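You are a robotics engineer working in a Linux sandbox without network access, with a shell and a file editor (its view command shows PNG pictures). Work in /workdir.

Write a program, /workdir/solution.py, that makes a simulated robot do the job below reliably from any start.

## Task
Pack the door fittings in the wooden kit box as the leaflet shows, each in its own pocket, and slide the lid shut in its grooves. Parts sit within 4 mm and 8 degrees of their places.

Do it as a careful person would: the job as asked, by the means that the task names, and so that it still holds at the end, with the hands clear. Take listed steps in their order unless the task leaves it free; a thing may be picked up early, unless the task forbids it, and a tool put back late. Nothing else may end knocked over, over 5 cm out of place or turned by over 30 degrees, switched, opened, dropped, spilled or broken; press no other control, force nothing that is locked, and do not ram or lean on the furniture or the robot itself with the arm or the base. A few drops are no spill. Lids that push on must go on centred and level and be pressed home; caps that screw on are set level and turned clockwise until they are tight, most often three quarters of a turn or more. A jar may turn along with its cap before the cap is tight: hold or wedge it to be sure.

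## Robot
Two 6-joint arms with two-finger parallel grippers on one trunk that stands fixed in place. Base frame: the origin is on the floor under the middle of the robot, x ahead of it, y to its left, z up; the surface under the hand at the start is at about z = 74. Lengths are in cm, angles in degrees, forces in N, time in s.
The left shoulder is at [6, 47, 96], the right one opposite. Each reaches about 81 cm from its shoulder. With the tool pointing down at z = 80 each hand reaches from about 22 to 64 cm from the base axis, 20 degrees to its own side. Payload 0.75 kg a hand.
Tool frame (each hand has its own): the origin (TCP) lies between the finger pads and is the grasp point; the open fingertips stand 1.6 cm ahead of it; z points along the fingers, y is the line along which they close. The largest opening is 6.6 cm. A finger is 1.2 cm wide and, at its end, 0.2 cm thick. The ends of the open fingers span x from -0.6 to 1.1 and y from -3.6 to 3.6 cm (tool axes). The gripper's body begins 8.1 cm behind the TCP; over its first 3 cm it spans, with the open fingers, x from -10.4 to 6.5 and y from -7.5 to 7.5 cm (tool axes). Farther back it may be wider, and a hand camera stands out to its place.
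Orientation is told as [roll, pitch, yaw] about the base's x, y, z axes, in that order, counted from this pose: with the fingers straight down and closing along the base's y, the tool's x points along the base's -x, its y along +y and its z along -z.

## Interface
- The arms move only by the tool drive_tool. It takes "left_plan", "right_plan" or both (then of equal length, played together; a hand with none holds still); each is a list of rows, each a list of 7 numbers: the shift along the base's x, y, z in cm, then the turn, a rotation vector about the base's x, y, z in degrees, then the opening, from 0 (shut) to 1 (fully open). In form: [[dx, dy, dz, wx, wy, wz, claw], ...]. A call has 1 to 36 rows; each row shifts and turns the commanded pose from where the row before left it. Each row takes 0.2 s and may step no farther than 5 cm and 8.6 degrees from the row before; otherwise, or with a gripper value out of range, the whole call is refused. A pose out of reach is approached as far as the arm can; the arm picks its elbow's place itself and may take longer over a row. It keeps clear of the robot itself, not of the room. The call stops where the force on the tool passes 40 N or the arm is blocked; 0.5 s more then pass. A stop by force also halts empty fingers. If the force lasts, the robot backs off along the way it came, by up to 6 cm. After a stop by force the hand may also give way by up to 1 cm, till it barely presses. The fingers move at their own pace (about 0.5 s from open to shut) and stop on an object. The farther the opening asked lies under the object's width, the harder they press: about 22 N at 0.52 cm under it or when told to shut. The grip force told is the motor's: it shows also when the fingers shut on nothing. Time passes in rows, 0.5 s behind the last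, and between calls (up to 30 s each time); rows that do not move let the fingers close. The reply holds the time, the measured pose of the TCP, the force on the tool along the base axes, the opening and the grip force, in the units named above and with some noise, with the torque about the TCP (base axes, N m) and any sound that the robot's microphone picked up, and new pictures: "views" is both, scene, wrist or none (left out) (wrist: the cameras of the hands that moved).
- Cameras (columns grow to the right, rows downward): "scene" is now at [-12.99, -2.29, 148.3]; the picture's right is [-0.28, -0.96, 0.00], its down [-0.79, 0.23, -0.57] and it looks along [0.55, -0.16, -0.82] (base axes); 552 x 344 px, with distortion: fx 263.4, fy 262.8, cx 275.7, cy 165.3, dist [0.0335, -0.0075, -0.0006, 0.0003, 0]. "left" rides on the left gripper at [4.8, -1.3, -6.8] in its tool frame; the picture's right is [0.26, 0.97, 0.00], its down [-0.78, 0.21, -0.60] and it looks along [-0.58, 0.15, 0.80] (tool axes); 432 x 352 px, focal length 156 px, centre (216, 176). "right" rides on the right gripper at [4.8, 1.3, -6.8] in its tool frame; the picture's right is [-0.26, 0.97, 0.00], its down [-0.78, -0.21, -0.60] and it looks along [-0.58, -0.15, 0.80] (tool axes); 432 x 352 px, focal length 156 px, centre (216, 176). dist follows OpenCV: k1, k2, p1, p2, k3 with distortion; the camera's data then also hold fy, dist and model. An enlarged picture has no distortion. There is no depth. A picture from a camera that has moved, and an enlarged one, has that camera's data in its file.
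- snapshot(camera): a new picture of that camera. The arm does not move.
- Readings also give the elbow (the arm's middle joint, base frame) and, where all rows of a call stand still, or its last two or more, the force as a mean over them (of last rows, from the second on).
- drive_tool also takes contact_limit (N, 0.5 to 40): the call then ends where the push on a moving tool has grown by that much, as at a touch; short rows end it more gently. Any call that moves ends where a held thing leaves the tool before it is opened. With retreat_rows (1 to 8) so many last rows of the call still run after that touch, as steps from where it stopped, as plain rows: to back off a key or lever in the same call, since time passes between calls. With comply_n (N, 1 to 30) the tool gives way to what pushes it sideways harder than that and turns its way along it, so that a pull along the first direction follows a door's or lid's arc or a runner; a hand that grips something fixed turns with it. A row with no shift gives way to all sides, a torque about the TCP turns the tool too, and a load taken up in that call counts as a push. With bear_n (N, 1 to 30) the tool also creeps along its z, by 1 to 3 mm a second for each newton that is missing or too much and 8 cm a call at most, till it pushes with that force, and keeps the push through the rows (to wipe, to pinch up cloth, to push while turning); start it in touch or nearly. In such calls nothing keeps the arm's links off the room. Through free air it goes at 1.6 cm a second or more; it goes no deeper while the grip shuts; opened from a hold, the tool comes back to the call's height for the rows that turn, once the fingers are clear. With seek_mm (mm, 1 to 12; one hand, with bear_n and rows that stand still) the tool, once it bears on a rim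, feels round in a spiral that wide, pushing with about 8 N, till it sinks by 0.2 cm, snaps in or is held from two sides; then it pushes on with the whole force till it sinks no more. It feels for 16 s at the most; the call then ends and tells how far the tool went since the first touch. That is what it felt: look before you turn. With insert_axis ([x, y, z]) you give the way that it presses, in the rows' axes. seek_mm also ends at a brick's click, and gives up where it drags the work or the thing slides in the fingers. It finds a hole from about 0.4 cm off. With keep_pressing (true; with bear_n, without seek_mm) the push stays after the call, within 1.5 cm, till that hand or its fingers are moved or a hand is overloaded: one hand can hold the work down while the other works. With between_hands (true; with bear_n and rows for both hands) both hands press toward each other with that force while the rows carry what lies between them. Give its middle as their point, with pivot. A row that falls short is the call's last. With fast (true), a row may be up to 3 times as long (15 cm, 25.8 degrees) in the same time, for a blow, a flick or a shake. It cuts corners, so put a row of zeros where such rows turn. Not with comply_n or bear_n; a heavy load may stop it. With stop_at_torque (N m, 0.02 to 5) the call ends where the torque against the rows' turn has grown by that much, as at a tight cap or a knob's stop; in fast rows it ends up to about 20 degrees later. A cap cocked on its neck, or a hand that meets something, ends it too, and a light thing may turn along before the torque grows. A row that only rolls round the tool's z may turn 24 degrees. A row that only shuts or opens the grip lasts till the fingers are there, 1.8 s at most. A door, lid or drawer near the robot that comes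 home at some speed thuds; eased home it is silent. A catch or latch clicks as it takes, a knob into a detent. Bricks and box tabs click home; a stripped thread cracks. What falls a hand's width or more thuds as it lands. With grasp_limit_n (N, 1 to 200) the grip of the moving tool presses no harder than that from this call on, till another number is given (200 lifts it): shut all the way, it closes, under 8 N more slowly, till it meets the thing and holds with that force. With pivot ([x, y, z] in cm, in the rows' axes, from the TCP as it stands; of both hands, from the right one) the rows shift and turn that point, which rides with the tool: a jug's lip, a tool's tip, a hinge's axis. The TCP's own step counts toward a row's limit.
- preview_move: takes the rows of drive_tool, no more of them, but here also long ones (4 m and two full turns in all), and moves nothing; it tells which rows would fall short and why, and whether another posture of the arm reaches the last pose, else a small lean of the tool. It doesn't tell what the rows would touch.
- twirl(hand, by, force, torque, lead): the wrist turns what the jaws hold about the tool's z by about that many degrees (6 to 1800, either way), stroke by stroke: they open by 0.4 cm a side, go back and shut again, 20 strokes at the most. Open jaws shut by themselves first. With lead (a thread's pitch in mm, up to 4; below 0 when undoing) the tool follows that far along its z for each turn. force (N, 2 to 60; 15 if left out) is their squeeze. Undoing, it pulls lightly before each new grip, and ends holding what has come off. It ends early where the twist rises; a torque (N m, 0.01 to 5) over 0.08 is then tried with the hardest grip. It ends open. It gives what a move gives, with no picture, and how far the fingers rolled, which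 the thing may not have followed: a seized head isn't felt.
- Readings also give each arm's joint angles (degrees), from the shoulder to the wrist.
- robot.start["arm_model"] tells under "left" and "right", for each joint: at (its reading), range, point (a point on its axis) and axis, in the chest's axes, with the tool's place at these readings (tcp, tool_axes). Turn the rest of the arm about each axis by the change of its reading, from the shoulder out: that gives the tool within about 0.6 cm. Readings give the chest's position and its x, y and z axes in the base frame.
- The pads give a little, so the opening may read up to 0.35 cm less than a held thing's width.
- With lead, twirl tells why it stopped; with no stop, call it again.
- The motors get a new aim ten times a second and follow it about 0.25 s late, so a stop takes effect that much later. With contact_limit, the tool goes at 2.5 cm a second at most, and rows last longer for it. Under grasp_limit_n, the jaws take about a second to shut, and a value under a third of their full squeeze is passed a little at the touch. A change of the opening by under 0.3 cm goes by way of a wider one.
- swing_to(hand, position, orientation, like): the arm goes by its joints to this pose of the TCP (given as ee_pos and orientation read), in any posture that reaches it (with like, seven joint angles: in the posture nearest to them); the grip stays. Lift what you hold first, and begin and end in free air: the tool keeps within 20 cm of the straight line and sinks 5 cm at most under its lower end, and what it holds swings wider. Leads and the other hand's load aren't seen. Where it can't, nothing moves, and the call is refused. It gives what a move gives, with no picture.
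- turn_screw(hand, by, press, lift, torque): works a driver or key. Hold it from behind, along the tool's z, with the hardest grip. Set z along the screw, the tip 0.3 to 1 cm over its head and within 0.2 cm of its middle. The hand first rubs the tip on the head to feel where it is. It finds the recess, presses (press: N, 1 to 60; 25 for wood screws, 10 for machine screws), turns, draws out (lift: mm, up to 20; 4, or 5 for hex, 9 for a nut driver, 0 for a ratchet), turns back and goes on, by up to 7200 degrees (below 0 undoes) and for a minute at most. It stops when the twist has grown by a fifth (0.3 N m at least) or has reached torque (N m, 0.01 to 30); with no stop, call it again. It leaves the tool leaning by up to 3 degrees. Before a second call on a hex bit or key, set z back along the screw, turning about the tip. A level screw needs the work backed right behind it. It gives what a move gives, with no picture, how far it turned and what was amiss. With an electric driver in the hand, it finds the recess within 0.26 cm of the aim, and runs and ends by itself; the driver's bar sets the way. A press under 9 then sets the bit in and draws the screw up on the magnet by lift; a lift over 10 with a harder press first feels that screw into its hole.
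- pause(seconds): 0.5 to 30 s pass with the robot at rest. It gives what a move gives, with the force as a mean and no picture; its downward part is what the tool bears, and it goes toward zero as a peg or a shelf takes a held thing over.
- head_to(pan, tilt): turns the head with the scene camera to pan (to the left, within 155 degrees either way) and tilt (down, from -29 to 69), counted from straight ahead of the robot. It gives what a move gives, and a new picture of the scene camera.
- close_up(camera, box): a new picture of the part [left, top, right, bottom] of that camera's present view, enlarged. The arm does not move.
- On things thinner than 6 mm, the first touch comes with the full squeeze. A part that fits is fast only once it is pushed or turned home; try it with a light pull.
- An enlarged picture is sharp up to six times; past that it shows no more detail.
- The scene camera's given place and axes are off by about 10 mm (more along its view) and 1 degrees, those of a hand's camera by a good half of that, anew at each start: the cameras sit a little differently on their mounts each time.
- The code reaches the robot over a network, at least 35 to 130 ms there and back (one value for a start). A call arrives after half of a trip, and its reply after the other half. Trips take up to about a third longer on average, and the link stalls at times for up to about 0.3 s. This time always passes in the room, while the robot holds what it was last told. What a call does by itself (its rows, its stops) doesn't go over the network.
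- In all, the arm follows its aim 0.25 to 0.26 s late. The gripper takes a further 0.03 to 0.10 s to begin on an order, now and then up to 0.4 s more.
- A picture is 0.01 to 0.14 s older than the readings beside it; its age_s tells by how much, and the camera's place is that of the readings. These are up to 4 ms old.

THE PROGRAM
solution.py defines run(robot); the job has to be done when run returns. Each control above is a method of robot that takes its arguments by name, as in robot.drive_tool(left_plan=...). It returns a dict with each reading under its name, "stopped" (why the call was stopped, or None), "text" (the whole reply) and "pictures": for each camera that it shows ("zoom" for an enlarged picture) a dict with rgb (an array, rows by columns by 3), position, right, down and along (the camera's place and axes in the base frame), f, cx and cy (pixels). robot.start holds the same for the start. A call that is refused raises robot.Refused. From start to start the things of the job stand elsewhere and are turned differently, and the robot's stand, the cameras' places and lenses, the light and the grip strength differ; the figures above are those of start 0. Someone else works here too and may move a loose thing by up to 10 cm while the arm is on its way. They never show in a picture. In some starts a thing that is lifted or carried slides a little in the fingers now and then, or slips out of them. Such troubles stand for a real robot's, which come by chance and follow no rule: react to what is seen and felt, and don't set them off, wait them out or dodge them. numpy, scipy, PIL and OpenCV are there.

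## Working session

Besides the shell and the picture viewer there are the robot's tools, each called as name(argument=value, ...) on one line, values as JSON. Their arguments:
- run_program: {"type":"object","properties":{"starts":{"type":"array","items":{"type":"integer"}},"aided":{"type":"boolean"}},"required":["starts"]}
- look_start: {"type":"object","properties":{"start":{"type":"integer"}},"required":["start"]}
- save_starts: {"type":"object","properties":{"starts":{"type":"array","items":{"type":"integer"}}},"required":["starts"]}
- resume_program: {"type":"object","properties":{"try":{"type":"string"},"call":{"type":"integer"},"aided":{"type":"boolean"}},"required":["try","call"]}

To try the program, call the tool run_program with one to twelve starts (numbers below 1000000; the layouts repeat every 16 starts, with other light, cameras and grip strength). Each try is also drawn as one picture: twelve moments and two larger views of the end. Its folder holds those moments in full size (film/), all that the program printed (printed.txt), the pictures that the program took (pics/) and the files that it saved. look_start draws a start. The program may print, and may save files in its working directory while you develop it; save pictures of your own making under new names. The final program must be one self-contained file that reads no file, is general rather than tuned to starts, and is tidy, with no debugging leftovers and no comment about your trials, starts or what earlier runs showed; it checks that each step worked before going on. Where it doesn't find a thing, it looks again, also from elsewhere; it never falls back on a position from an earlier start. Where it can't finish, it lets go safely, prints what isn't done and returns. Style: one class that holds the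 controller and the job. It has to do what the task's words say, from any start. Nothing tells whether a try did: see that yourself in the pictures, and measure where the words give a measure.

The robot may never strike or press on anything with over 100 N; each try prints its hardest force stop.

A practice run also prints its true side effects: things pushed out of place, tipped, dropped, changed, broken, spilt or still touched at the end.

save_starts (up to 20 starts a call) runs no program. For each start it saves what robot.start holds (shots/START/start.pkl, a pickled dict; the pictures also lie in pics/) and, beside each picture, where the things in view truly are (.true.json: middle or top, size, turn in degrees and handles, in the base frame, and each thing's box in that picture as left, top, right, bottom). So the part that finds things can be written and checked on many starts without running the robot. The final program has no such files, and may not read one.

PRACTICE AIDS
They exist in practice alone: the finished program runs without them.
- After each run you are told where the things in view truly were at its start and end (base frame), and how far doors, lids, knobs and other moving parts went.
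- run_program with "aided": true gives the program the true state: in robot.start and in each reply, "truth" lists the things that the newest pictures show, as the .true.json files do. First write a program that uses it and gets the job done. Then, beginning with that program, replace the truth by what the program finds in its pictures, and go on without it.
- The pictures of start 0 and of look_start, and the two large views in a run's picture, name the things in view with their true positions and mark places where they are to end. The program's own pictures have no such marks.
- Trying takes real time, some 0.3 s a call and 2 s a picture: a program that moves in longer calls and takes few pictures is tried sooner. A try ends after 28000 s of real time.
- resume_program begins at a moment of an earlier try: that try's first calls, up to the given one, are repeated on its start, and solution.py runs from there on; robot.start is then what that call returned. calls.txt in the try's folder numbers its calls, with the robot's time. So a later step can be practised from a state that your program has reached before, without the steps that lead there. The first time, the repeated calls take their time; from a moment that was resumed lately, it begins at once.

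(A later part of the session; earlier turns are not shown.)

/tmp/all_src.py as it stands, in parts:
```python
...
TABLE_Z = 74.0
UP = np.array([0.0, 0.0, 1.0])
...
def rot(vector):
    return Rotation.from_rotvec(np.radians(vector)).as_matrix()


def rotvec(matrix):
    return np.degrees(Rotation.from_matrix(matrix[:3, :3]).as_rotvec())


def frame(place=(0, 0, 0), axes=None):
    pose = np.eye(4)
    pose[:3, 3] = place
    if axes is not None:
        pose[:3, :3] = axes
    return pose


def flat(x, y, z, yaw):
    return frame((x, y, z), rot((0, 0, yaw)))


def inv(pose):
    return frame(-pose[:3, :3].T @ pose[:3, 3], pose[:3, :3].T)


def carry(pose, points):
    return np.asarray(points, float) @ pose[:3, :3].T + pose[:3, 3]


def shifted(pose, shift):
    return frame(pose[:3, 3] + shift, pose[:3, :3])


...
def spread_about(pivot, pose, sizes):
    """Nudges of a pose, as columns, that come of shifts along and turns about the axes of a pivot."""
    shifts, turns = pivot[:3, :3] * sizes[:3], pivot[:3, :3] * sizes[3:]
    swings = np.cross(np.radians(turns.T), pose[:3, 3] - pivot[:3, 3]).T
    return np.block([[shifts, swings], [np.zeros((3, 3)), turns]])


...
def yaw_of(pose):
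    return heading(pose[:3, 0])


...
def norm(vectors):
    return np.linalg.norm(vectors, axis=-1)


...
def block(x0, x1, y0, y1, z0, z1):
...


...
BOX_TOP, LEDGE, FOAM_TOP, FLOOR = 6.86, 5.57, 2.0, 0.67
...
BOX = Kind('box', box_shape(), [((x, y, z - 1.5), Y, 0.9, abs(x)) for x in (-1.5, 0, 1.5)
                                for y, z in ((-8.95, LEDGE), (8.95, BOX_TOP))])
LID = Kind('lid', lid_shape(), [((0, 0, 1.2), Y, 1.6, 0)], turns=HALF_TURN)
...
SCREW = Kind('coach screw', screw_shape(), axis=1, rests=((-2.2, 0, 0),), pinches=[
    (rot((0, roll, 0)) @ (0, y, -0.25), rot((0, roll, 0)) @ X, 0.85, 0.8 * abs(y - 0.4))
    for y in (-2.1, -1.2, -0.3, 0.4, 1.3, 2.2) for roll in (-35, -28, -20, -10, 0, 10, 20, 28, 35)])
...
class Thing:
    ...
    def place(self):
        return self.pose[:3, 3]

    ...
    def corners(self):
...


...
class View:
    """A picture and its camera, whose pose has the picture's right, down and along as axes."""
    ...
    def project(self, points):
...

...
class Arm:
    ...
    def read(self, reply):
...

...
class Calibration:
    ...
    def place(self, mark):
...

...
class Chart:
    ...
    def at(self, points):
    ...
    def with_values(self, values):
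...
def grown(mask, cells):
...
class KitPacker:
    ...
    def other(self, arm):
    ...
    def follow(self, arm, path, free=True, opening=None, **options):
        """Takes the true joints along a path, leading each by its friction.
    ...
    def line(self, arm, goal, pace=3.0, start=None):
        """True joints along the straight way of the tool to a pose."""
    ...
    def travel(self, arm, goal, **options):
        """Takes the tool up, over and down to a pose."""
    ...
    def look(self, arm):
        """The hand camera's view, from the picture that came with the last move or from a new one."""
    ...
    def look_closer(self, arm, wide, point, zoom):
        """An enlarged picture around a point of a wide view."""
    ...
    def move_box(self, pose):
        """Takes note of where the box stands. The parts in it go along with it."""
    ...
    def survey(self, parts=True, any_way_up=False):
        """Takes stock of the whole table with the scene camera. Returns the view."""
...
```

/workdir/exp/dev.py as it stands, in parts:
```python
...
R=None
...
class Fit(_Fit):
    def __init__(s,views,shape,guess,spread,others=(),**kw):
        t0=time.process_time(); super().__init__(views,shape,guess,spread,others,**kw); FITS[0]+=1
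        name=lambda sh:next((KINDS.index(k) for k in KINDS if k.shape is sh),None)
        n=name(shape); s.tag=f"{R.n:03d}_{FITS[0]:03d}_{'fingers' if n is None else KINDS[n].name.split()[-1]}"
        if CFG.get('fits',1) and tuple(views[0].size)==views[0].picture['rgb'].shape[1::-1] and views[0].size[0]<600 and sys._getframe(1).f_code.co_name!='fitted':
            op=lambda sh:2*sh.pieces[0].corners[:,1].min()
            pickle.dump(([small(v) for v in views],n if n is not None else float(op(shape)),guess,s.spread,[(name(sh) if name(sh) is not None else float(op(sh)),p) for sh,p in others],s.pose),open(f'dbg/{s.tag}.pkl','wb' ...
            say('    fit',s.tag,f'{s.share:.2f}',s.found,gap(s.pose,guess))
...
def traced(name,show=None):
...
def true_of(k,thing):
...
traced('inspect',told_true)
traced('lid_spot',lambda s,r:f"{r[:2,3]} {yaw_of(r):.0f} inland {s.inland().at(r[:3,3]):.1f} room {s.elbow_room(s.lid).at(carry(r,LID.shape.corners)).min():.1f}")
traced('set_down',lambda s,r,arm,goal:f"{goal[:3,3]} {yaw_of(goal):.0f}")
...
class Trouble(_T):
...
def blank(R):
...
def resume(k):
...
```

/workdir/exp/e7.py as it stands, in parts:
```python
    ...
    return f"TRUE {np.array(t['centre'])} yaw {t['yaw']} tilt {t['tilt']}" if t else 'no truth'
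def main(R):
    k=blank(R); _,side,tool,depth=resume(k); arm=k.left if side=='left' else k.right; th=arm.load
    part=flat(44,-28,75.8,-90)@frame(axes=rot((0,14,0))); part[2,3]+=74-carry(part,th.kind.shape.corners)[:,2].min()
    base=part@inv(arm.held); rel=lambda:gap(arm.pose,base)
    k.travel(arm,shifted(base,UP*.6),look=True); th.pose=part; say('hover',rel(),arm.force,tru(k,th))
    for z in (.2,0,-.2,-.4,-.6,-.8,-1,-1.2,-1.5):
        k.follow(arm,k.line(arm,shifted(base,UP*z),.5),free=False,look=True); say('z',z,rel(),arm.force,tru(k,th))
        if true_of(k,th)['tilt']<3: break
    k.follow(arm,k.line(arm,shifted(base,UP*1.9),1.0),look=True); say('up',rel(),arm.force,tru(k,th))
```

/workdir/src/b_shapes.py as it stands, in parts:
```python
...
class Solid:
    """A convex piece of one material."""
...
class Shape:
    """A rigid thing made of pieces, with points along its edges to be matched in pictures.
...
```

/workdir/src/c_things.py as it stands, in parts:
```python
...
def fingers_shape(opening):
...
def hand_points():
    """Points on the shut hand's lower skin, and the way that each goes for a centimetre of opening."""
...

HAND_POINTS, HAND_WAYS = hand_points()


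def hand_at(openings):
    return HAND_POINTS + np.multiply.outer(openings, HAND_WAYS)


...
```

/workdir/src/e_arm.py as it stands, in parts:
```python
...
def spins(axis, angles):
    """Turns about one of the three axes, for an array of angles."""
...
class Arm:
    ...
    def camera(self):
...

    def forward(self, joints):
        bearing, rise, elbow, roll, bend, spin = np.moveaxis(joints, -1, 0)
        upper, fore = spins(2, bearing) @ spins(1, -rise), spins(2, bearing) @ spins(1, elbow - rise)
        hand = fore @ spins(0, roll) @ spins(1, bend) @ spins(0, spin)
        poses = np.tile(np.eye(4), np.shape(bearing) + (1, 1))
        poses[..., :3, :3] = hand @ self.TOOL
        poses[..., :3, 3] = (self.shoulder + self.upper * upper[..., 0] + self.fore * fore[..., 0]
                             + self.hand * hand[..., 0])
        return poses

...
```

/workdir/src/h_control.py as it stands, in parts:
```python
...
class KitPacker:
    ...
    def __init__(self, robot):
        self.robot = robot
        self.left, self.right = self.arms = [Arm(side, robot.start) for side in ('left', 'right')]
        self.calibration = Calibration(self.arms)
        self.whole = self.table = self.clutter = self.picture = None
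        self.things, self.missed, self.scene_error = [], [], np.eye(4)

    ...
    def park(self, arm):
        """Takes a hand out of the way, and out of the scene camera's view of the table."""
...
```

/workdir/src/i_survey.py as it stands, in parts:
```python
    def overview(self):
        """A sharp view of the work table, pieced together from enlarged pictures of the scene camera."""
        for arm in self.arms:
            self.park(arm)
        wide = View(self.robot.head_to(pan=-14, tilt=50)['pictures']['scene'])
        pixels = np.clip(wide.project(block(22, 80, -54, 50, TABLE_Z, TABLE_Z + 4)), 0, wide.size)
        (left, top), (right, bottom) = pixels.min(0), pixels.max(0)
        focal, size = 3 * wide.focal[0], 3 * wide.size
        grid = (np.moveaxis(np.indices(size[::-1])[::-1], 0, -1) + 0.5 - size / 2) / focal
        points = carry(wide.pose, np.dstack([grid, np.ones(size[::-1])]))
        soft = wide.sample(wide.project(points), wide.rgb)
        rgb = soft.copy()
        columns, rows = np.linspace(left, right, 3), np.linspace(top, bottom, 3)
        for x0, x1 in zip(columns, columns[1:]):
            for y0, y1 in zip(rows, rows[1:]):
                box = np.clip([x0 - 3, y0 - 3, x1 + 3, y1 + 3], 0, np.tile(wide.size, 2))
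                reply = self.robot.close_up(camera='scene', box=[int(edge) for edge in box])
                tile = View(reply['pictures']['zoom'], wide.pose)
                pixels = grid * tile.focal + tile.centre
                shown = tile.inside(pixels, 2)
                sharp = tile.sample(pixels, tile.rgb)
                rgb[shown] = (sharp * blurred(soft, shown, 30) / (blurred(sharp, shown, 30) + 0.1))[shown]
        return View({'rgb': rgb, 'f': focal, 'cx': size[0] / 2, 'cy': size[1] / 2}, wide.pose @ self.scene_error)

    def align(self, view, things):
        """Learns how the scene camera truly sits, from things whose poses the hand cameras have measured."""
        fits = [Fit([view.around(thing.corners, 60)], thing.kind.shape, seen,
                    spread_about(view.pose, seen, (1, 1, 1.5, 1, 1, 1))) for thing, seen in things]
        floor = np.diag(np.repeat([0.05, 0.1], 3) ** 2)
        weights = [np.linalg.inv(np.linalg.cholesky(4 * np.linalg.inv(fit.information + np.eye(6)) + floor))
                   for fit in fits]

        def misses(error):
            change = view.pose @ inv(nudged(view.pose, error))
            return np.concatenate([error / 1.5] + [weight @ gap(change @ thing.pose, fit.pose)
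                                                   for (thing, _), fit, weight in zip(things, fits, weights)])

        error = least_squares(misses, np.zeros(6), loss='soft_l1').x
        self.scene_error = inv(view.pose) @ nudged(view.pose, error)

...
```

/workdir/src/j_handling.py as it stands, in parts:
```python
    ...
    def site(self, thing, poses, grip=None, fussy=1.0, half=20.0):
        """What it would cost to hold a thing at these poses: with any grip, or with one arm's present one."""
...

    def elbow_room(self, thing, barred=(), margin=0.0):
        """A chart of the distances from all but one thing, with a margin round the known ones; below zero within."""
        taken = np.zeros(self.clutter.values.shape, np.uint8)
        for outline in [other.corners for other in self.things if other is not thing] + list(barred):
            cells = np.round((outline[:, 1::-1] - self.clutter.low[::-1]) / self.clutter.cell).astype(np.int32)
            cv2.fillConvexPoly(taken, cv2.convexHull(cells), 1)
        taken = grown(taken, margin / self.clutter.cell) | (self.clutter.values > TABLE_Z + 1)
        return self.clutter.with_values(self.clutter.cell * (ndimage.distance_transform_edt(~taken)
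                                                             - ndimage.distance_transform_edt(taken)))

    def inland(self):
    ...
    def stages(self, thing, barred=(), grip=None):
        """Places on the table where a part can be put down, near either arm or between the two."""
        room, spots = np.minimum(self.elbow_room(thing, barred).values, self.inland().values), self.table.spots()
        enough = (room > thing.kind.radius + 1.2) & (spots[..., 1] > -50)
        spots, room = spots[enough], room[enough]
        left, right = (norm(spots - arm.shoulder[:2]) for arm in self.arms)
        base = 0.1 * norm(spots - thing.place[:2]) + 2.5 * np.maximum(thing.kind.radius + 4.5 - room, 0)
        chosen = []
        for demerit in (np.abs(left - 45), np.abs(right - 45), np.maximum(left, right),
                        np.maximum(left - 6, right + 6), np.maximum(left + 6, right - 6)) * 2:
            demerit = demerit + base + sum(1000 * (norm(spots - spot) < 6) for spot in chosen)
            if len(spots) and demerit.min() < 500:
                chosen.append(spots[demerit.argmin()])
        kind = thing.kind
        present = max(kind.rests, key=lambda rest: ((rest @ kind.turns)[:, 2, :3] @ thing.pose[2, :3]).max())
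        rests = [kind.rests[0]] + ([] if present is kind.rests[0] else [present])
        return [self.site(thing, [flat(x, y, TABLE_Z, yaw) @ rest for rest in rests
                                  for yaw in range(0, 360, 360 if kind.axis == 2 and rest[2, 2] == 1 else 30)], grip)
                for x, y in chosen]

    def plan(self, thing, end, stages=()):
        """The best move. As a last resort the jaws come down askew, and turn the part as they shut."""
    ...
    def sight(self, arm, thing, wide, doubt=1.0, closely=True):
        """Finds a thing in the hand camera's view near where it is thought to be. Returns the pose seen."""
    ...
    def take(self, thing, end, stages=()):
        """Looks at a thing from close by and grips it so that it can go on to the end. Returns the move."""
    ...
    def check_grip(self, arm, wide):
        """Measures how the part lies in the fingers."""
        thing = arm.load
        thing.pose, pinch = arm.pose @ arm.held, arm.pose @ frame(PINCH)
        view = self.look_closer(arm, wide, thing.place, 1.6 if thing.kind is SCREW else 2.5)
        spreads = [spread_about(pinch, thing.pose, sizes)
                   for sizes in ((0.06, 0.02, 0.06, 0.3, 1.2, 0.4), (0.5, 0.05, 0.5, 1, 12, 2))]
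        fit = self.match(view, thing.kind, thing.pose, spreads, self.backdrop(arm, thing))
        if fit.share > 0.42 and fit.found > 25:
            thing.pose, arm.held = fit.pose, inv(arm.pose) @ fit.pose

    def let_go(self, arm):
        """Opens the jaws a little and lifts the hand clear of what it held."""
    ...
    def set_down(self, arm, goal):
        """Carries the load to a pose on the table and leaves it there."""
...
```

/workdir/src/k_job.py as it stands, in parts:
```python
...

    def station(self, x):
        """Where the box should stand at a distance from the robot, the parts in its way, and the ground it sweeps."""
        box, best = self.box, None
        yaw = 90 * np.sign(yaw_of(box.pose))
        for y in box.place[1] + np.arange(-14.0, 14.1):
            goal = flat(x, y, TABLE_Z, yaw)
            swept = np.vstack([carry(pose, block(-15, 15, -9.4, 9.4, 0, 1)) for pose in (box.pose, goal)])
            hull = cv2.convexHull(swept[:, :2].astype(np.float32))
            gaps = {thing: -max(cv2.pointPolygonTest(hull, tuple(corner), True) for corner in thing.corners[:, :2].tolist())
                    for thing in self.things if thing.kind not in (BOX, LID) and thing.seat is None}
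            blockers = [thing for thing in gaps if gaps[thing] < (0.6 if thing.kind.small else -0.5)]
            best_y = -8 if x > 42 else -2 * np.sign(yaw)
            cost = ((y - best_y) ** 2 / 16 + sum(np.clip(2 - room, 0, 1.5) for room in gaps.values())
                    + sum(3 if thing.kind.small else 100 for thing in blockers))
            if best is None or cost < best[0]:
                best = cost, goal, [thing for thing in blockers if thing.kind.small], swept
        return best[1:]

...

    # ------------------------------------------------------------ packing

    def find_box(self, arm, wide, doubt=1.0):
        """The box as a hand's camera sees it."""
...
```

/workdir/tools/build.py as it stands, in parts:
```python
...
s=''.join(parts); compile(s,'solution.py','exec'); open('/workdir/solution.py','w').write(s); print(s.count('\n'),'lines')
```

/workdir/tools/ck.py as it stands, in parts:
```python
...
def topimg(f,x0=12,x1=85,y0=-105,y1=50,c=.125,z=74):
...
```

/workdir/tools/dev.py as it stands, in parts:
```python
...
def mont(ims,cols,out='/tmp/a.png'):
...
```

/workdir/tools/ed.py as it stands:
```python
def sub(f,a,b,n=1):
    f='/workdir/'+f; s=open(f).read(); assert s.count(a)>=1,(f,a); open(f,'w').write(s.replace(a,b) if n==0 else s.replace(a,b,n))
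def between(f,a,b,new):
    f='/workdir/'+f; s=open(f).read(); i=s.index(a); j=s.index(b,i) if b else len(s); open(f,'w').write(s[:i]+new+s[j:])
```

```bash
cd /workdir && cat > /tmp/t.py <<'E'
import sys; sys.argv=sys.argv[:1]
exec(open('/workdir/tools/ck.py').read())
ims=[]
for f in sorted(glob.glob('runs/01[123]_*/dbg/over7.png')):
    a,P=topimg(f,x0=14,x1=80,y0=-108,y1=52,c=.25); a=a.copy(); cv2.putText(a,f.split('/')[1],(5,255),0,.5,(0,255,0)); ims.append(a)
mont(ims,2)
E
python3 /tmp/t.py
```

```text
(no output)
```

View /tmp/a.png

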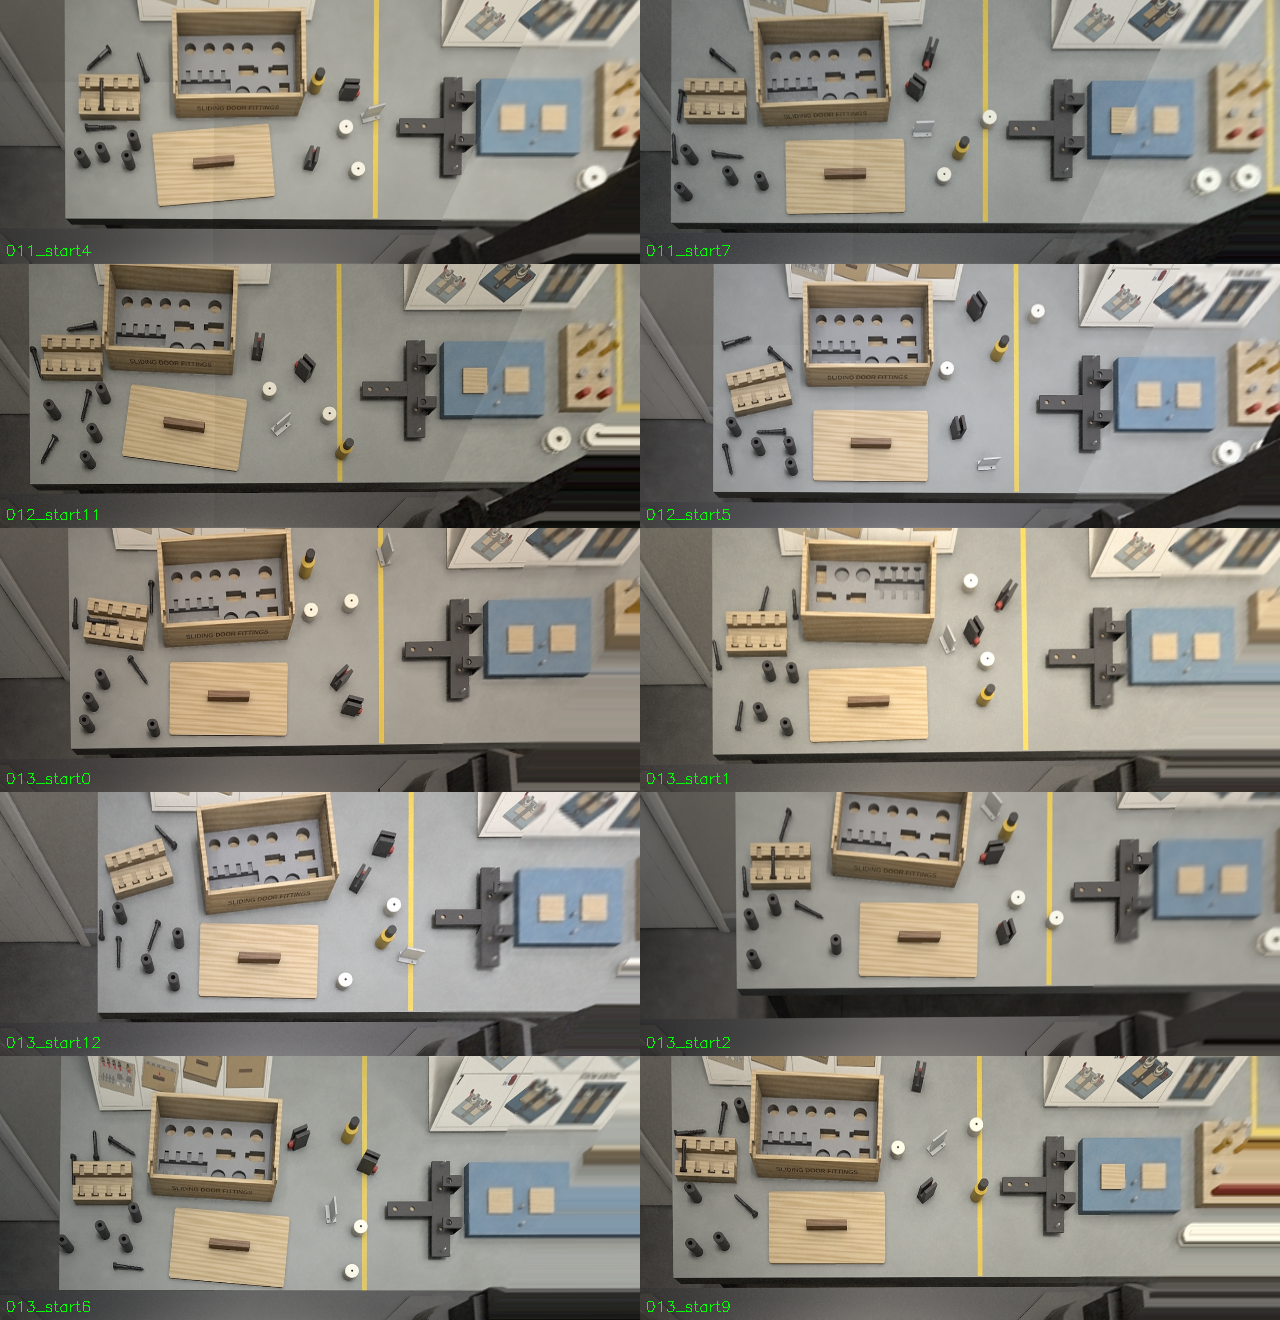

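```bash
cd /workdir
python3 - <<'E'
exec(open('/workdir/tools/ed.py').read())
between('src/k_job.py',"    def station(self, x):","    # ------------------------------------------------------------ packing",'''    def gaps(self, area):
        """How far each thing on the table, but the box, lies outside an area."""
        hull = cv2.convexHull(area[:, :2].astype(np.float32))
        return {thing: -max(cv2.pointPolygonTest(hull, corner, True) for corner in thing.corners[:, :2].tolist())
                for thing in self.things if thing.kind is not BOX and thing.seat is None}

    def station(self, x, best_y, movable=()):
        """Where the box should stand at a distance from the robot, and the ground that it sweeps on its way."""
        box, stations = self.box, []
        for y in box.place[1] + np.arange(-20.0, 14.1):
            goal = flat(x, y, TABLE_Z, 90 * np.sign(yaw_of(box.pose)))
            swept = np.vstack([carry(pose, block(-15, 15, -9.4, 9.4, 0, 1)) for pose in (box.pose, goal)])
            cost = (y - best_y) ** 2 / 16
            for thing, room in self.gaps(swept).items():
                if thing.kind.small:
                    cost += np.clip(2 - room, 0, 1.5) + 3 * (room < 0.6)
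                elif thing not in movable:
                    cost += np.clip(2 - room, 0, 1.5) + 100 * (room < -0.5)
            stations.append((cost, goal, swept))
        return min(stations, key=lambda station: station[0])[1:]

    def packing_station(self):
        """The station at which both arms reach into the box."""
        xs = np.arange(10, 60, 0.25)
        x = xs[self.inland().at(np.c_[xs, 0 * xs + self.box.place[1]]) > 8.5][0]
        return self.station(max(x, 35.0), -2 * np.sign(yaw_of(self.box.pose)), [self.lid])

    def lid_spot(self, barred):
        """The pose in which the lid lies safely on the table, outside an area and with few parts in its way."""
        parts = [thing for thing in self.things if thing.kind.small and thing.seat is None]
        room, inland = self.elbow_room(parts + [self.lid], [barred]), self.inland()
        board = np.stack(np.meshgrid(np.linspace(-14.4, 14.4, 21), np.linspace(-8.9, 8.9, 13), 0), -1).reshape(-1, 3)
        middles = np.stack(np.meshgrid(np.arange(26, 48, 0.5), np.arange(-70, -15, 0.5), TABLE_Z), -1).reshape(-1, 3)
        middles, spots = middles[inland.at(middles) > 5], []
        for yaw in range(-180, 0, 6):
            axes = rot((0, 0, yaw))
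            gaps = room.at(middles[:, None] + board @ axes.T).min(1)
            costs = (1.5 * np.maximum(2 - gaps, 0) + 100 * (gaps < 0.8) + abs(yaw + 90) / 90
                     + 0.7 * np.maximum(8 - inland.at(middles), 0))
            for part in parts:
                gaps = norm(np.maximum(np.abs((part.place - middles) @ axes)[:, :2] - (14.45, 8.9), 0))
                costs += np.clip(part.kind.radius + 2.5 - gaps, 0, 1.7) + 2 * (gaps < part.kind.radius + 0.8)
            spots.append((costs.min(), flat(*middles[costs.argmin()], yaw)))
        return min(spots, key=lambda spot: spot[0])[1]

    def shift_box(self, goal):
        """Slides the box over the table by its nearer wall."""
        if norm(self.box.place - goal[:3, 3]) < 1.5:
            return
        arm = self.take(self.box, self.site(self.box, [goal], half=32)).arm
        self.follow(arm, self.line(arm, shifted(goal @ inv(arm.held), 0.1 * UP), 1.5), free=False)
        self.let_go(arm)
        self.move_box(self.box.pose)
        self.find_box(arm, self.look(arm), 3)
        if norm(self.box.place - goal[:3, 3]) > 1.5:
            raise Trouble('the box did not come along')

    def make_room(self):
        """Moves the parts that are in the way, sets the lid aside and draws the box within reach of both arms."""
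        for _ in range(10):
            station, swept = self.packing_station()
            aside = self.gaps(swept)[self.lid] > 0.3
            spot = self.lid.pose if aside else self.lid_spot(swept)
            areas = [swept, carry(spot, LID.shape.corners)]
            blockers = [thing for area in areas[:2 - aside] for thing, room in self.gaps(area).items()
                        if thing.kind.small and room < 0.6]
            if blockers:
                thing = blockers[0]
                end = min(self.stages(thing, areas), key=lambda end: self.plan(thing, end).cost)
            elif not aside:
                thing, end = self.lid, self.site(self.lid, [spot], half=32)
            else:
                self.shift_box(station)
                return self.survey()
            move = self.take(thing, end)
            self.set_down(move.arm, move.goal)
        raise Trouble('there is no room to draw the box near')

''')
sub('src/j_handling.py','''    def elbow_room(self, thing, barred=(), margin=0.0):
        """A chart of the distances from all but one thing, with a margin round the known ones; below zero within."""
        taken = np.zeros(self.clutter.values.shape, np.uint8)
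        for outline in [other.corners for other in self.things if other is not thing] + list(barred):
            cells = np.round((outline[:, 1::-1] - self.clutter.low[::-1]) / self.clutter.cell).astype(np.int32)
            cv2.fillConvexPoly(taken, cv2.convexHull(cells), 1)
        taken = grown(taken, margin / self.clutter.cell) | (self.clutter.values > TABLE_Z + 1)
        return self.clutter.with_values(self.clutter.cell * (ndimage.distance_transform_edt(~taken)
                                                             - ndimage.distance_transform_edt(taken)))
''','''    def elbow_room(self, ignored, barred=()):
        """A chart of the distances from the barred areas and from all things but the ignored ones."""
        taken = np.uint8(self.clutter.values > TABLE_Z + 1)
        for outline in [thing.corners for thing in self.things if thing not in ignored] + list(barred):
            cells = np.round((outline[:, 1::-1] - self.clutter.low[::-1]) / self.clutter.cell).astype(np.int32)
            cv2.fillConvexPoly(taken, cv2.convexHull(cells), 1)
        return self.clutter.with_values(self.clutter.cell * ndimage.distance_transform_edt(taken == 0))
''')
sub('src/j_handling.py',"self.elbow_room(thing, barred).values","self.elbow_room([thing], barred).values")
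open('/workdir/src/l_closing.py','w').write('''
    # ------------------------------------------------------------ closing

    def lid_in_box(self, arm, wide, doubt=0.3):
        """Measures the box and the lid in one view. Returns the box as seen, and the lid's pose in it."""
        lid = self.lid
        if arm.load is lid:
            self.check_grip(arm, wide)
        seen = self.find_box(arm, wide, doubt)
        if arm.load is not lid:
            lid.pose = self.sight(arm, lid, wide, doubt)
        local = inv(seen) @ lid.pose
        return seen, local if local[0, 0] > 0 else local @ LID.turns[1]

    def lead_lid(self, arm, seen, local, depth, rise, **options):
        """Moves the lid, which is at a pose in the box, till its nose is at a depth behind the box's front."""
        nose = frame((0, 8.9, 0))
        goal = frame((0, depth - 9.4, LEDGE + rise), rot((-0.6 * (depth < 5), 0, 0))) @ inv(nose)
        tool = seen @ goal @ inv(seen @ local) @ arm.pose
        self.follow(arm, self.line(arm, tool, 1.2), look=True, **options)
        return self.lid_in_box(arm, self.look(arm))

    def close_lid(self):
        """Pushes the box away till the lid has room before it, and slides the lid shut."""
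        lid, facing = self.lid, yaw_of(self.box.pose) < 0
        self.shift_box(self.station(47.5 if facing else self.box.place[0], -9)[0])
        entry, home = self.box.pose @ frame((0, -19.3, LEDGE + 0.5)), self.box.pose @ frame((0, -0.4, LEDGE))
        end = self.site(lid, [entry, home], half=32)
        end.costs[:, 0] += end.costs[:, 1]
        end.costs[:, 1] = np.inf
        move = self.take(lid, end)
        arm = move.arm
        self.travel(arm, shifted(move.goal @ inv(arm.held), 1.5 * UP), look=True)
        seen, local = self.lid_in_box(arm, self.look(arm), 1.0)
        for depth, rise, free in ((-1, 0.5, True), (-0.5, 0.45, True), (2.0, 0.4, False), (2.0, -0.15, False), (5.5, -0.1, False), (11, -0.1, False), (18.1, -0.1, False)):
            seen, local = self.lead_lid(arm, seen, local, depth, rise, free=free)
        self.let_go(arm)
        self.lid_in_box(arm, self.look(arm))
''')
sub('src/j_handling.py','''        view = self.look_closer(arm, wide, thing.place, 1.6 if thing.kind is SCREW else 2.5)
        spreads''','''        view = wide if thing.kind is LID else self.look_closer(arm, wide, thing.place, 1.6 if thing.kind is SCREW else 2.5)
        spreads''')
sub('exp/dev.py',"""traced('lid_spot',lambda s,r:f"{r[:2,3]} {yaw_of(r):.0f} inland {s.inland().at(r[:3,3]):.1f} room {s.elbow_room(s.lid).at(carry(r,LID.shape.corners)).min():.1f}")""",
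"""traced('lid_spot',lambda s,r,*a:f"{r[:2,3]} {yaw_of(r):.0f} inland {s.inland().at(r[:3,3]):.1f} room {s.elbow_room([s.lid]).at(carry(r,LID.shape.corners)).min():.1f}")
def told_lid(s,r,arm,*a):
    t=true_of(s,s.lid); bx=true_of(s,s.box); L=r[1]; o=f"nose {carry(L,(0,8.9,0))-(0,-9.4,LEDGE)} rot {rotvec(L)} F {arm.force} box {s.box.place[:2]} {yaw_of(s.box.pose):.1f}"
    if t and bx: o+=f" TRUE {carry(inv(flat(*bx['centre'][:2],74,bx['yaw'])),t['centre'])+(0,18.3,-1.2-LEDGE)} {t['yaw']} {t['tilt']} box {bx['centre'][:2]} {bx['yaw']}"
    return o
traced('lid_in_box',told_lid)""")
open('/workdir/exp/e7.py','w').write('''def main(R):
    k=blank(R); resume(k)
    k.close_lid()
''')
E
echo '{"ck":"/workdir/runs/020_start0/dbg/ck313.pkl"}' > dev.json; python3 tools/build.py exp/dev.py exp/e7.py; cat tools/build.py
```

```text
2105 lines
# build.py [extra dev file ...] -> solution.py
import sys,glob
parts=[open(f).read() for f in sorted(glob.glob('/workdir/src/[a-z]_*.py'))]+['\n\n'+open(f).read() for f in sys.argv[1:]]
s=''.join(parts); compile(s,'solution.py','exec'); open('/workdir/solution.py','w').write(s); print(s.count('\n'),'lines')
```

resume_program(try="020_start0", call=313, aided=true)

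```text
start 0: the program ran to its end; ended at 734 s after 11 calls; force stops 0; side effects: kit lid is still touched; picture: runs/021_start0/film.png
truly, at the start (base frame, cm): wooden kit box middle [59.1, -4.6, 77.4], turned -87.0 degrees; sliding lid middle [36.0, -5.3, 75.2], turned -91.0 degrees; wall spacer middle [29.4, 29.0, 75.9], turned -141.0 degrees; wall spacer middle [34.7, 28.0, 75.9], turned -63.0 degrees; wall spacer middle [28.2, 12.9, 75.9], turned 19.0 degrees; wall spacer middle [40.1, 25.1, 75.9], turned -42.0 degrees; coach screw middle [54.6, 25.0, 75.2], turned 173.0 degrees; coach screw middle [43.0, 16.6, 74.6], turned 124.0 degrees; coach screw middle [57.6, 32.1, 74.6], turned -91.0 degrees; coach screw middle [60.5, 13.4, 74.6], turned 89.0 degrees; track stop middle [40.0, -32.8, 75.8], turned -47.0 degrees; track stop middle [32.8, -35.4, 75.8], turned -106.0 degrees; anti-jump disc middle [56.2, -25.3, 74.9], turned 16.0 degrees; anti-jump disc middle [58.2, -35.0, 74.9], turned -40.0 degrees; floor guide middle [70.1, -43.5, 75.7], turned -75.0 degrees; wax pot middle [66.6, -24.4, 76.3], turned 95.0 degrees
truly, at the end (base frame, cm): wooden kit box middle [46.5, -7.9, 77.4], turned -88.0 degrees; sliding lid middle [27.1, -9.1, 82.5], turned -89.0 degrees; wall spacer middle [51.6, 3.5, 76.5], turned 83.0 degrees; wall spacer middle [52.0, -5.7, 76.5], turned -132.0 degrees; wall spacer middle [52.0, -10.3, 76.5], turned -65.0 degrees; wall spacer middle [51.7, -1.1, 76.5], turned -92.0 degrees; coach screw middle [42.7, -4.7, 76.0], turned -88.0 degrees; coach screw middle [42.5, 0.9, 76.0], turned -88.0 degrees; coach screw middle [42.4, 3.7, 76.0], turned -88.0 degrees; coach screw middle [42.6, -1.8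, 76.0], turned -88.0 degrees; track stop middle [46.9, -10.6, 76.4], turned -88.0 degrees; anti-jump disc middle [41.2, -9.4, 76.1], turned 18.0 degrees; anti-jump disc middle [41.5, -14.3, 76.1], turned -38.0 degrees; screw rest middle [53.9, 21.9, 75.0], turned -98.0 degrees
EXC )
  File "solution.py", line 1621, in sight
    raise Trouble(f'the {kind.name} is not where it was')
<run_path>.Trouble: the box is not where it was
```

```bash
cd /workdir && cut -c1-220 runs/021_start0/out.txt | head -40; cat tools/fitv.py; ls runs/021_start0/dbg
```

```text
[315 705]     fit 315_001_box 0.85 339 [ 0.   -0.07  0.1   0.13  0.03  0.13]
[316 709]   settle miss(tool) [ 0.05 -0.08 -0.05] [-0.   -0.1  -0.08]
[317 710]   grip box at [35.3  -5.88 74.  ] right cost 2.8 tilt 10 final True op 2.6->0.88 held-plan [ 0.06  0.   -0.08  0.    0.01  0.  ]
[320 715]     fit 320_002_box 0.90 177 [ 0.14  0.09  0.16 -0.05  0.14  0.44]
[321 723]     fit 321_003_lid 0.93 192 [ 0.2  -0.11  0.04  0.01  0.1  -0.4 ]
[322 726]   settle miss(tool) [-0.15 -0.14 -0.04] [-0.36  0.28 -0.36]
[323 727]   grip lid at [ 27.32 -74.51  74.  ] right cost 0.6 tilt 10 final True op 3.3->1.56 held-plan [-0.12  0.   -0.04  0.   -0.21  0.  ]
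[324 734]     fit 324_004_lid 0.78 82 [ 0.01 -0.02 -0.01 -0.2   0.13  0.18]
[324 734]     fit 324_005_lid 0.77 82 [-0.02  0.02 -0.12 -0.53  0.94 -0.07]
[324 734]     fit 324_006_box 0.95 19 [ 0.06 -0.02  0.01  0.1   0.02 -0.45]
[324 734] TROUBLE the box is not where it was in ['g', 'lid_in_box', 'find_box', 'sight']
[324 734] Traceback (most recent call last):
  File "solution.py", line 2098, in run
    try: main(R)
         ~~~~^^^
  File "solution.py", line 2105, in main
    k.close_lid()
    ~~~~~~~~~~~^^
  File "solution.py", line 2002, in close_lid
    seen, local = self.lid_in_box(arm, self.look(arm), 1.0)
                  ~~~~~~~~~~~~~~~^^^^^^^^^^^^^^^^^^^^^^^^^^
  File "solution.py", line 2052, in g
    r=f(self,*a,**kw)
  File "solution.py", line 1977, in lid_in_box
    seen = self.find_box(arm, wide, doubt)
  File "solution.py", line 1852, in find_box
    seen = self.sight(arm, self.box, wide, doubt)
  File "solution.py", line 1621, in sight
    raise Trouble(f'the {kind.name} is not where it was')
<run_path>.Trouble: the box is not where it was

[324 734] END real 57 cpu 2
# usage: fitv.py cols scale run:tag ...   draws fits
exec(open('/workdir/tools/dev.py').read())
KINDS=[BOX,LID,RACK,SCREW,GUIDE,DISC,STOP,WAX,SPACER]
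def shp(n): return KINDS[n].shape if isinstance(n,int) else fingers_shape(n)
def loadfit(spec):
    r,t=spec.split(':'); f=sorted(glob.glob(f'/workdir/runs/{r}/dbg/{t}*.pkl'))[0]
    views,n,guess,spread,others,pose=pickle.load(open(f,'rb'))
    return [View(p,T) for p,T in views],shp(n),guess,spread,[(shp(a),b) for a,b in others],pose
if __name__=='__main__':
    ims=[]
    for spec in sys.argv[3:]:
        raw=spec.endswith('!'); spec=spec.rstrip('!')
        V,sh,guess,spread,others,pose=loadfit(spec)
        ims.append(draw(V[-1],[] if raw else [(sh,pose,others)],float(sys.argv[2]),gain=float(os.environ.get('G',1.8))))
    mont(ims,int(sys.argv[1]))
315_001_box.pkl
320_002_box.pkl
321_003_lid.pkl
324_004_lid.pkl
324_005_lid.pkl
324_006_box.pkl
log.pkl
```

```bash
cd /workdir && python3 tools/fitv.py 2 1.5 021_start0:320_002 021_start0:321_003 021_start0:324_005 021_start0:324_006
```

```text
(no output)
```

View /tmp/a.png

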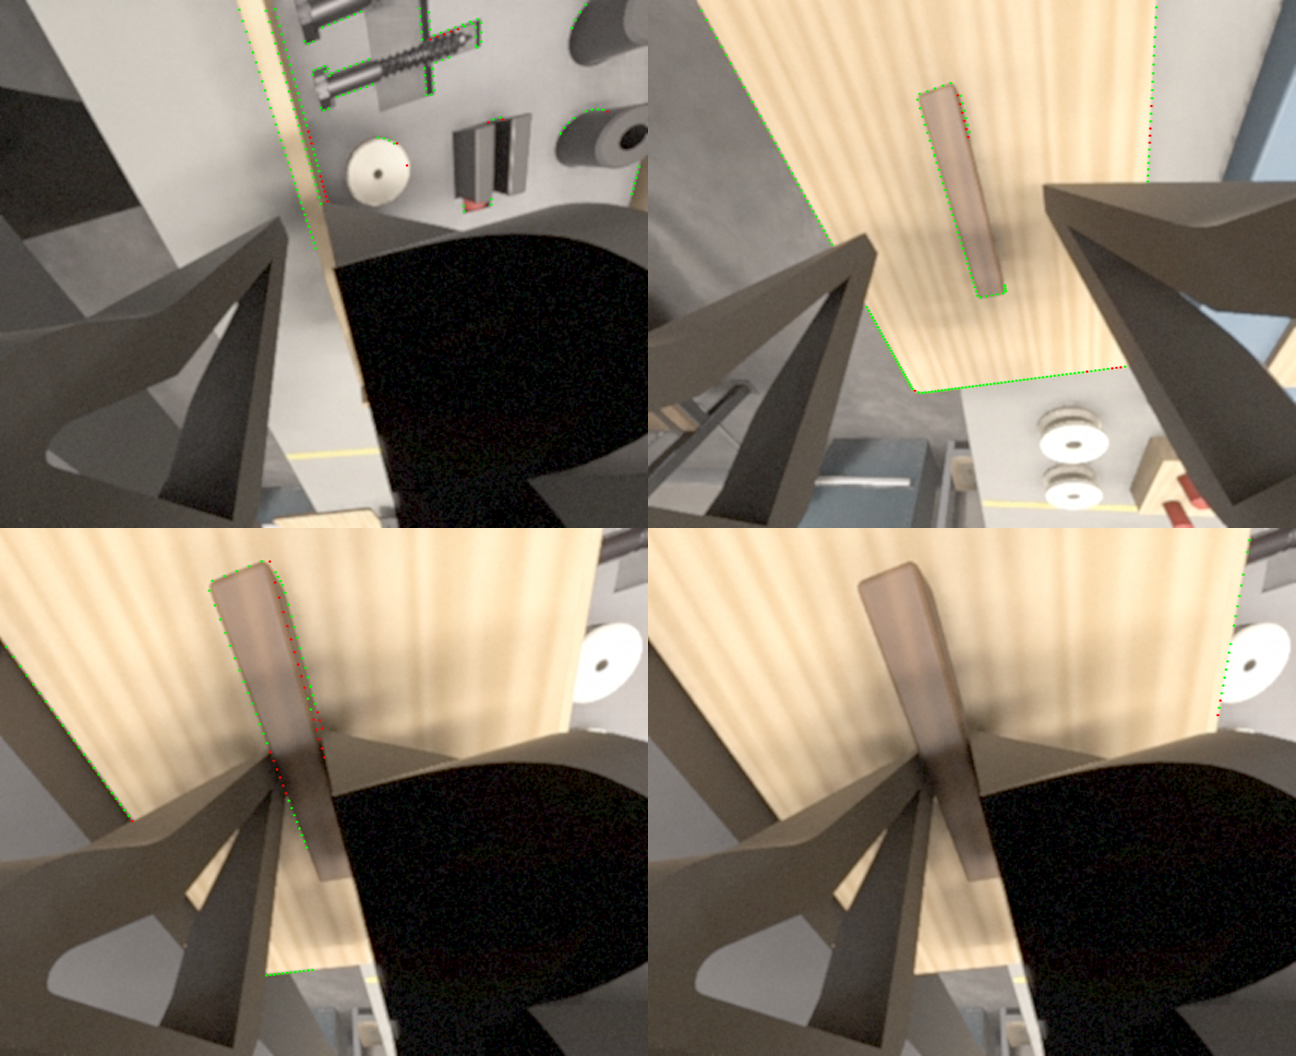

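```bash
cd /workdir && python3 - <<'E'
exec(open('/workdir/tools/ed.py').read())
sub('src/j_handling.py','''        view = wide if thing.kind is LID else self.look_closer(''','''        view = self.look_closer(''')
sub('src/i_survey.py',"wide = View(self.robot.head_to(pan=-14, tilt=50)['pictures']['scene'])","wide = self.panorama = View(self.robot.head_to(pan=-14, tilt=50)['pictures']['scene'])")
sub('src/h_control.py',"self.whole = self.table = self.clutter = self.picture = None","self.panorama = self.whole = self.table = self.clutter = self.picture = None")
sub('src/i_survey.py','''    def align(self, view, things):''','''    def watch(self, points):
        """An enlarged view of some points from the scene camera."""
        pixels = self.panorama.project(carry(self.panorama.pose @ inv(self.panorama.pose @ self.scene_error), points))
        box = np.clip(np.r_[pixels.min(0) - 7, pixels.max(0) + 7], 0, np.tile(self.panorama.size, 2))
        reply = self.robot.close_up(camera='scene', box=[int(edge) for edge in box])
        return View(reply['pictures']['zoom'], self.panorama.pose @ self.scene_error)

    def align(self, view, things):''')
open('/workdir/src/l_closing.py','w').write('''
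    # ------------------------------------------------------------ closing

    def lid_in_box(self, arm):
        """Measures the box and the lid with the scene camera. Returns the lid's pose in the box."""
        box, lid = self.box, self.lid
        if arm.load is lid:
            lid.pose = arm.pose @ arm.held
        view = self.watch(np.vstack([box.corners, lid.corners]))
        for thing, sizes in ((lid, (0.4, 0.4, 0.03, 0.3, 0.3, 0.8)), (box, (0.7, 0.7, 0.01, 0.01, 0.01, 1.5))):
            others = [(other.kind.shape, other.pose) for other in self.things if other is not thing]
            fit = Fit([view], thing.kind.shape, thing.pose, spread_about(frame(thing.place), thing.pose, sizes),
                      others + arm.shapes())
            if fit.share < 0.45 or fit.found < 40:
                raise Trouble(f'the {thing.kind.name} is not where it was')
            thing.pose = fit.pose
        self.move_box(box.pose)
        local = inv(box.pose) @ lid.pose
        return local if local[0, 0] > 0 else local @ LID.turns[1]

    def lead_lid(self, arm, local, depth, rise, dip, **options):
        """Moves the lid from its pose in the box till its nose is at a depth behind the box's front."""
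        goal = frame((0, depth - 18.3, LEDGE + rise), rot((-dip, 0, 0)))
        tool = self.box.pose @ goal @ inv(self.box.pose @ local) @ arm.pose
        self.follow(arm, self.line(arm, tool, 1.2), **options)
        return self.lid_in_box(arm)

    def close_lid(self):
        """Pushes the box away till the lid has room before it, and slides the lid shut."""
        lid, facing = self.lid, yaw_of(self.box.pose) < 0
        self.shift_box(self.station(47.5 if facing else self.box.place[0], -9)[0])
        entry, home = self.box.pose @ frame((0, -19.3, LEDGE + 0.5)), self.box.pose @ frame((0, -0.4, LEDGE))
        end = self.site(lid, [entry, home], half=32)
        end.costs[:, 0] += end.costs[:, 1]
        end.costs[:, 1] = np.inf
        move = self.take(lid, end)
        arm = move.arm
        self.travel(arm, shifted(move.goal @ inv(arm.held), 0.5 * UP))
        local = self.lid_in_box(arm)
        for depth, rise, dip, free in ((-0.5, 0.6, 0, True), (2.0, 0.6, 0, False), (2.0, 0, 1.5, False), (4.5, 0, 1.0, False), (11, 0, 0, False), (18.0, 0, 0, False)):
            local = self.lead_lid(arm, local, depth, rise, dip, free=free)
        self.let_go(arm)
        self.park(arm)
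        self.lid_in_box(arm)
''')
sub('src/e_arm.py','''    def forward(self, joints):''','''    def shapes(self):
        """Rough shapes and poses of the fingers, the hand and the forearm, to tell what they hide."""
        bearing, rise, elbow = (self.joints + self.offsets)[:3]
        fore = frame(carry(self.pose, -self.hand * UP), spins(2, bearing) @ spins(1, elbow - rise))
        return [(fingers_shape(self.opening), self.pose), (HAND_BULK, self.pose), (FOREARM_BULK, fore)]

    def forward(self, joints):''')
sub('src/c_things.py','''HAND_POINTS, HAND_WAYS = hand_points()
''','''HAND_POINTS, HAND_WAYS = hand_points()
HAND_BULK = Shape([], 1.0, bare=[Solid(block(*sizes), 'unknown') for sizes in (
    (-4, 4, -8, 8, -13, -7), (-11.5, 7.5, -3.5, 3.5, -14, -5), (-4.5, 4.5, -4.5, 4.5, -24, -13))])
FOREARM_BULK = Shape([], 1.0, bare=[Solid(block(-32, 3, -4, 4, -4, 4), 'unknown')])
''')
sub('exp/dev.py',"L=r[1];","L=r;")
open('/workdir/exp/e7.py','w').write('''def main(R):
    k=blank(R); resume(k)
    k.panorama=View(R.head_to(pan=-14, tilt=50)['pictures']['scene'])
    k.close_lid()
''')
E
cat src/b_shapes.py | sed -n 60,122p
```

```text
    def __init__(self, half_x, half_y, top, bottom, pockets):
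        self.half, self.top, self.bottom = np.array([half_x, half_y]), top, bottom
        self.corners = block(-half_x, half_x, -half_y, half_y, bottom, top)
        self.floors = np.full((int(2 * half_y / self.CELL), int(2 * half_x / self.CELL)), top, np.float32)
        self.segments = []
        for outline, floor in sorted(pockets, key=lambda pocket: -pocket[1]):
            cells = np.round(((outline + self.half) / self.CELL - 0.5) * 16).astype(np.int32)
            cv2.fillPoly(self.floors, [cells], floor, shift=4)
        for outline, z in [(o, z) for o, floor in pockets for z in (top, floor)] + [
                (rectangle(-half_x, half_x, -half_y, half_y), top)]:
            ring = np.c_[outline, np.full(len(outline), z)]
            self.segments += list(zip(ring, np.roll(ring, -1, 0)))

    def floor_at(self, points):
        cells = ((points[..., :2] + self.half) / self.CELL).astype(int)
        rows, columns = self.floors.shape
        return self.floors[np.clip(cells[..., 1], 0, rows - 1), np.clip(cells[..., 0], 0, columns - 1)]

    def tops(self, pose, spots):
        own = (spots - pose[:2, 3]) @ pose[:2, :2]
        return np.where((np.abs(own) < self.half).all(1), pose[2, 3] + self.floor_at(own), 0)

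    def cast(self, origin, rays, up):
        fall = np.maximum(-rays[:, 2], 1e-6)
        entry = (origin[2] - self.top) / fall
        over = (np.abs(origin[:2] + rays[:, :2] * entry[:, None]) < self.half).all(1)
        depth, look = np.where(over, entry, np.inf), np.tile(LOOKS['foam'], (len(rays), 1))
        sunk = np.flatnonzero(over)
        sunk = sunk[self.floor_at(origin + rays[sunk] * entry[sunk, None]) < self.top - 0.01]
        if len(sunk):
            heights = np.linspace(self.top, self.bottom - 0.01, 41)
            reach = (origin[2] - heights) / fall[sunk, None]
            floors = self.floor_at(origin + rays[sunk, None] * reach[..., None])
            step, each = np.maximum((heights < floors).argmax(1), 1), np.arange(len(sunk))
            wall = floors[each, step] > floors[each, step - 1] + 0.01
            depth[sunk] = reach[each, step]
            look[sunk] *= np.where(wall, 0.35, 0.9)[:, None]
            look[sunk[~wall & (floors[each, step] < self.bottom + 0.01)]] = 0.85 * np.array(LOOKS['wood'])
        return depth, look


class Shape:
    """A rigid thing made of pieces, with points along its edges to be matched in pictures.

    The edges of bare pieces are not matched. A shiny thing may look lighter or darker than its ground.
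    """

    def __init__(self, pieces, spacing, bare=(), shiny=False):
        self.pieces, self.shiny = list(pieces) + list(bare), shiny
        self.points, self.ways = dotted([s for piece in pieces for s in piece.segments], spacing)
        self.corners = np.vstack([piece.corners for piece in pieces])


def cast(scene, origin, rays):
    """What rays from one point meet first in a scene, a list of (shape, pose)."""
    depth, look = np.full(len(rays), np.inf), np.tile(LOOKS['table'], (len(rays), 1))
    for shape, pose in scene:
        own_origin, own_rays = carry(inv(pose), origin), rays @ pose[:3, :3]
        for piece in shape.pieces:
            reach, seen = piece.cast(own_origin, own_rays, pose[2, :3])
            nearer = reach < depth
            depth[nearer], look[nearer] = reach[nearer], seen[nearer]
    return depth, look
```

```bash
cd /workdir && python3 - <<'E'
exec(open('/workdir/tools/ed.py').read())
between('src/c_things.py',"HAND_BULK = ","\n\ndef hand_at",'''HAND_BULK = Shape([Solid(block(*sizes), 'unknown') for sizes in (
    (-4, 4, -8, 8, -13, -7), (-11.5, 7.5, -3.5, 3.5, -14, -5), (-4.5, 4.5, -4.5, 4.5, -24, -13))], 9.0)
FOREARM_BULK = Shape([Solid(block(-32, 3, -4, 4, -4, 4), 'unknown')], 9.0)
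''')
sub('exp/dev.py',"op=lambda sh:2*sh.pieces[0].corners[:,1].min()","op=lambda sh:-1 if sh is HAND_BULK else -2 if sh is FOREARM_BULK else 2*sh.pieces[0].corners[:,1].min()")
sub('tools/fitv.py',"else fingers_shape(n)","else HAND_BULK if n==-1 else FOREARM_BULK if n==-2 else fingers_shape(n)")
E
python3 tools/build.py exp/dev.py exp/e7.py
```

```text
2128 lines
```

resume_program(try="020_start0", call=313, aided=true)

```text
start 0: the program ran to its end; ended at 763 s after 30 calls; force stops 0; side effects: none; picture: runs/022_start0/film.png
truly, at the start (base frame, cm): wooden kit box middle [59.1, -4.6, 77.4], turned -87.0 degrees; sliding lid middle [36.0, -5.3, 75.2], turned -91.0 degrees; wall spacer middle [29.4, 29.0, 75.9], turned -141.0 degrees; wall spacer middle [34.7, 28.0, 75.9], turned -63.0 degrees; wall spacer middle [28.2, 12.9, 75.9], turned 19.0 degrees; wall spacer middle [40.1, 25.1, 75.9], turned -42.0 degrees; coach screw middle [54.6, 25.0, 75.2], turned 173.0 degrees; coach screw middle [43.0, 16.6, 74.6], turned 124.0 degrees; coach screw middle [57.6, 32.1, 74.6], turned -91.0 degrees; coach screw middle [60.5, 13.4, 74.6], turned 89.0 degrees; track stop middle [40.0, -32.8, 75.8], turned -47.0 degrees; track stop middle [32.8, -35.4, 75.8], turned -106.0 degrees; anti-jump disc middle [56.2, -25.3, 74.9], turned 16.0 degrees; anti-jump disc middle [58.2, -35.0, 74.9], turned -40.0 degrees; floor guide middle [70.1, -43.5, 75.7], turned -75.0 degrees; wax pot middle [66.6, -24.4, 76.3], turned 95.0 degrees
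truly, at the end (base frame, cm): wooden kit box middle [46.7, -8.0, 77.4], turned -88.0 degrees; sliding lid middle [46.3, -7.9, 80.8], turned -88.0 degrees; wall spacer middle [51.8, 3.5, 76.5], turned 83.0 degrees
```

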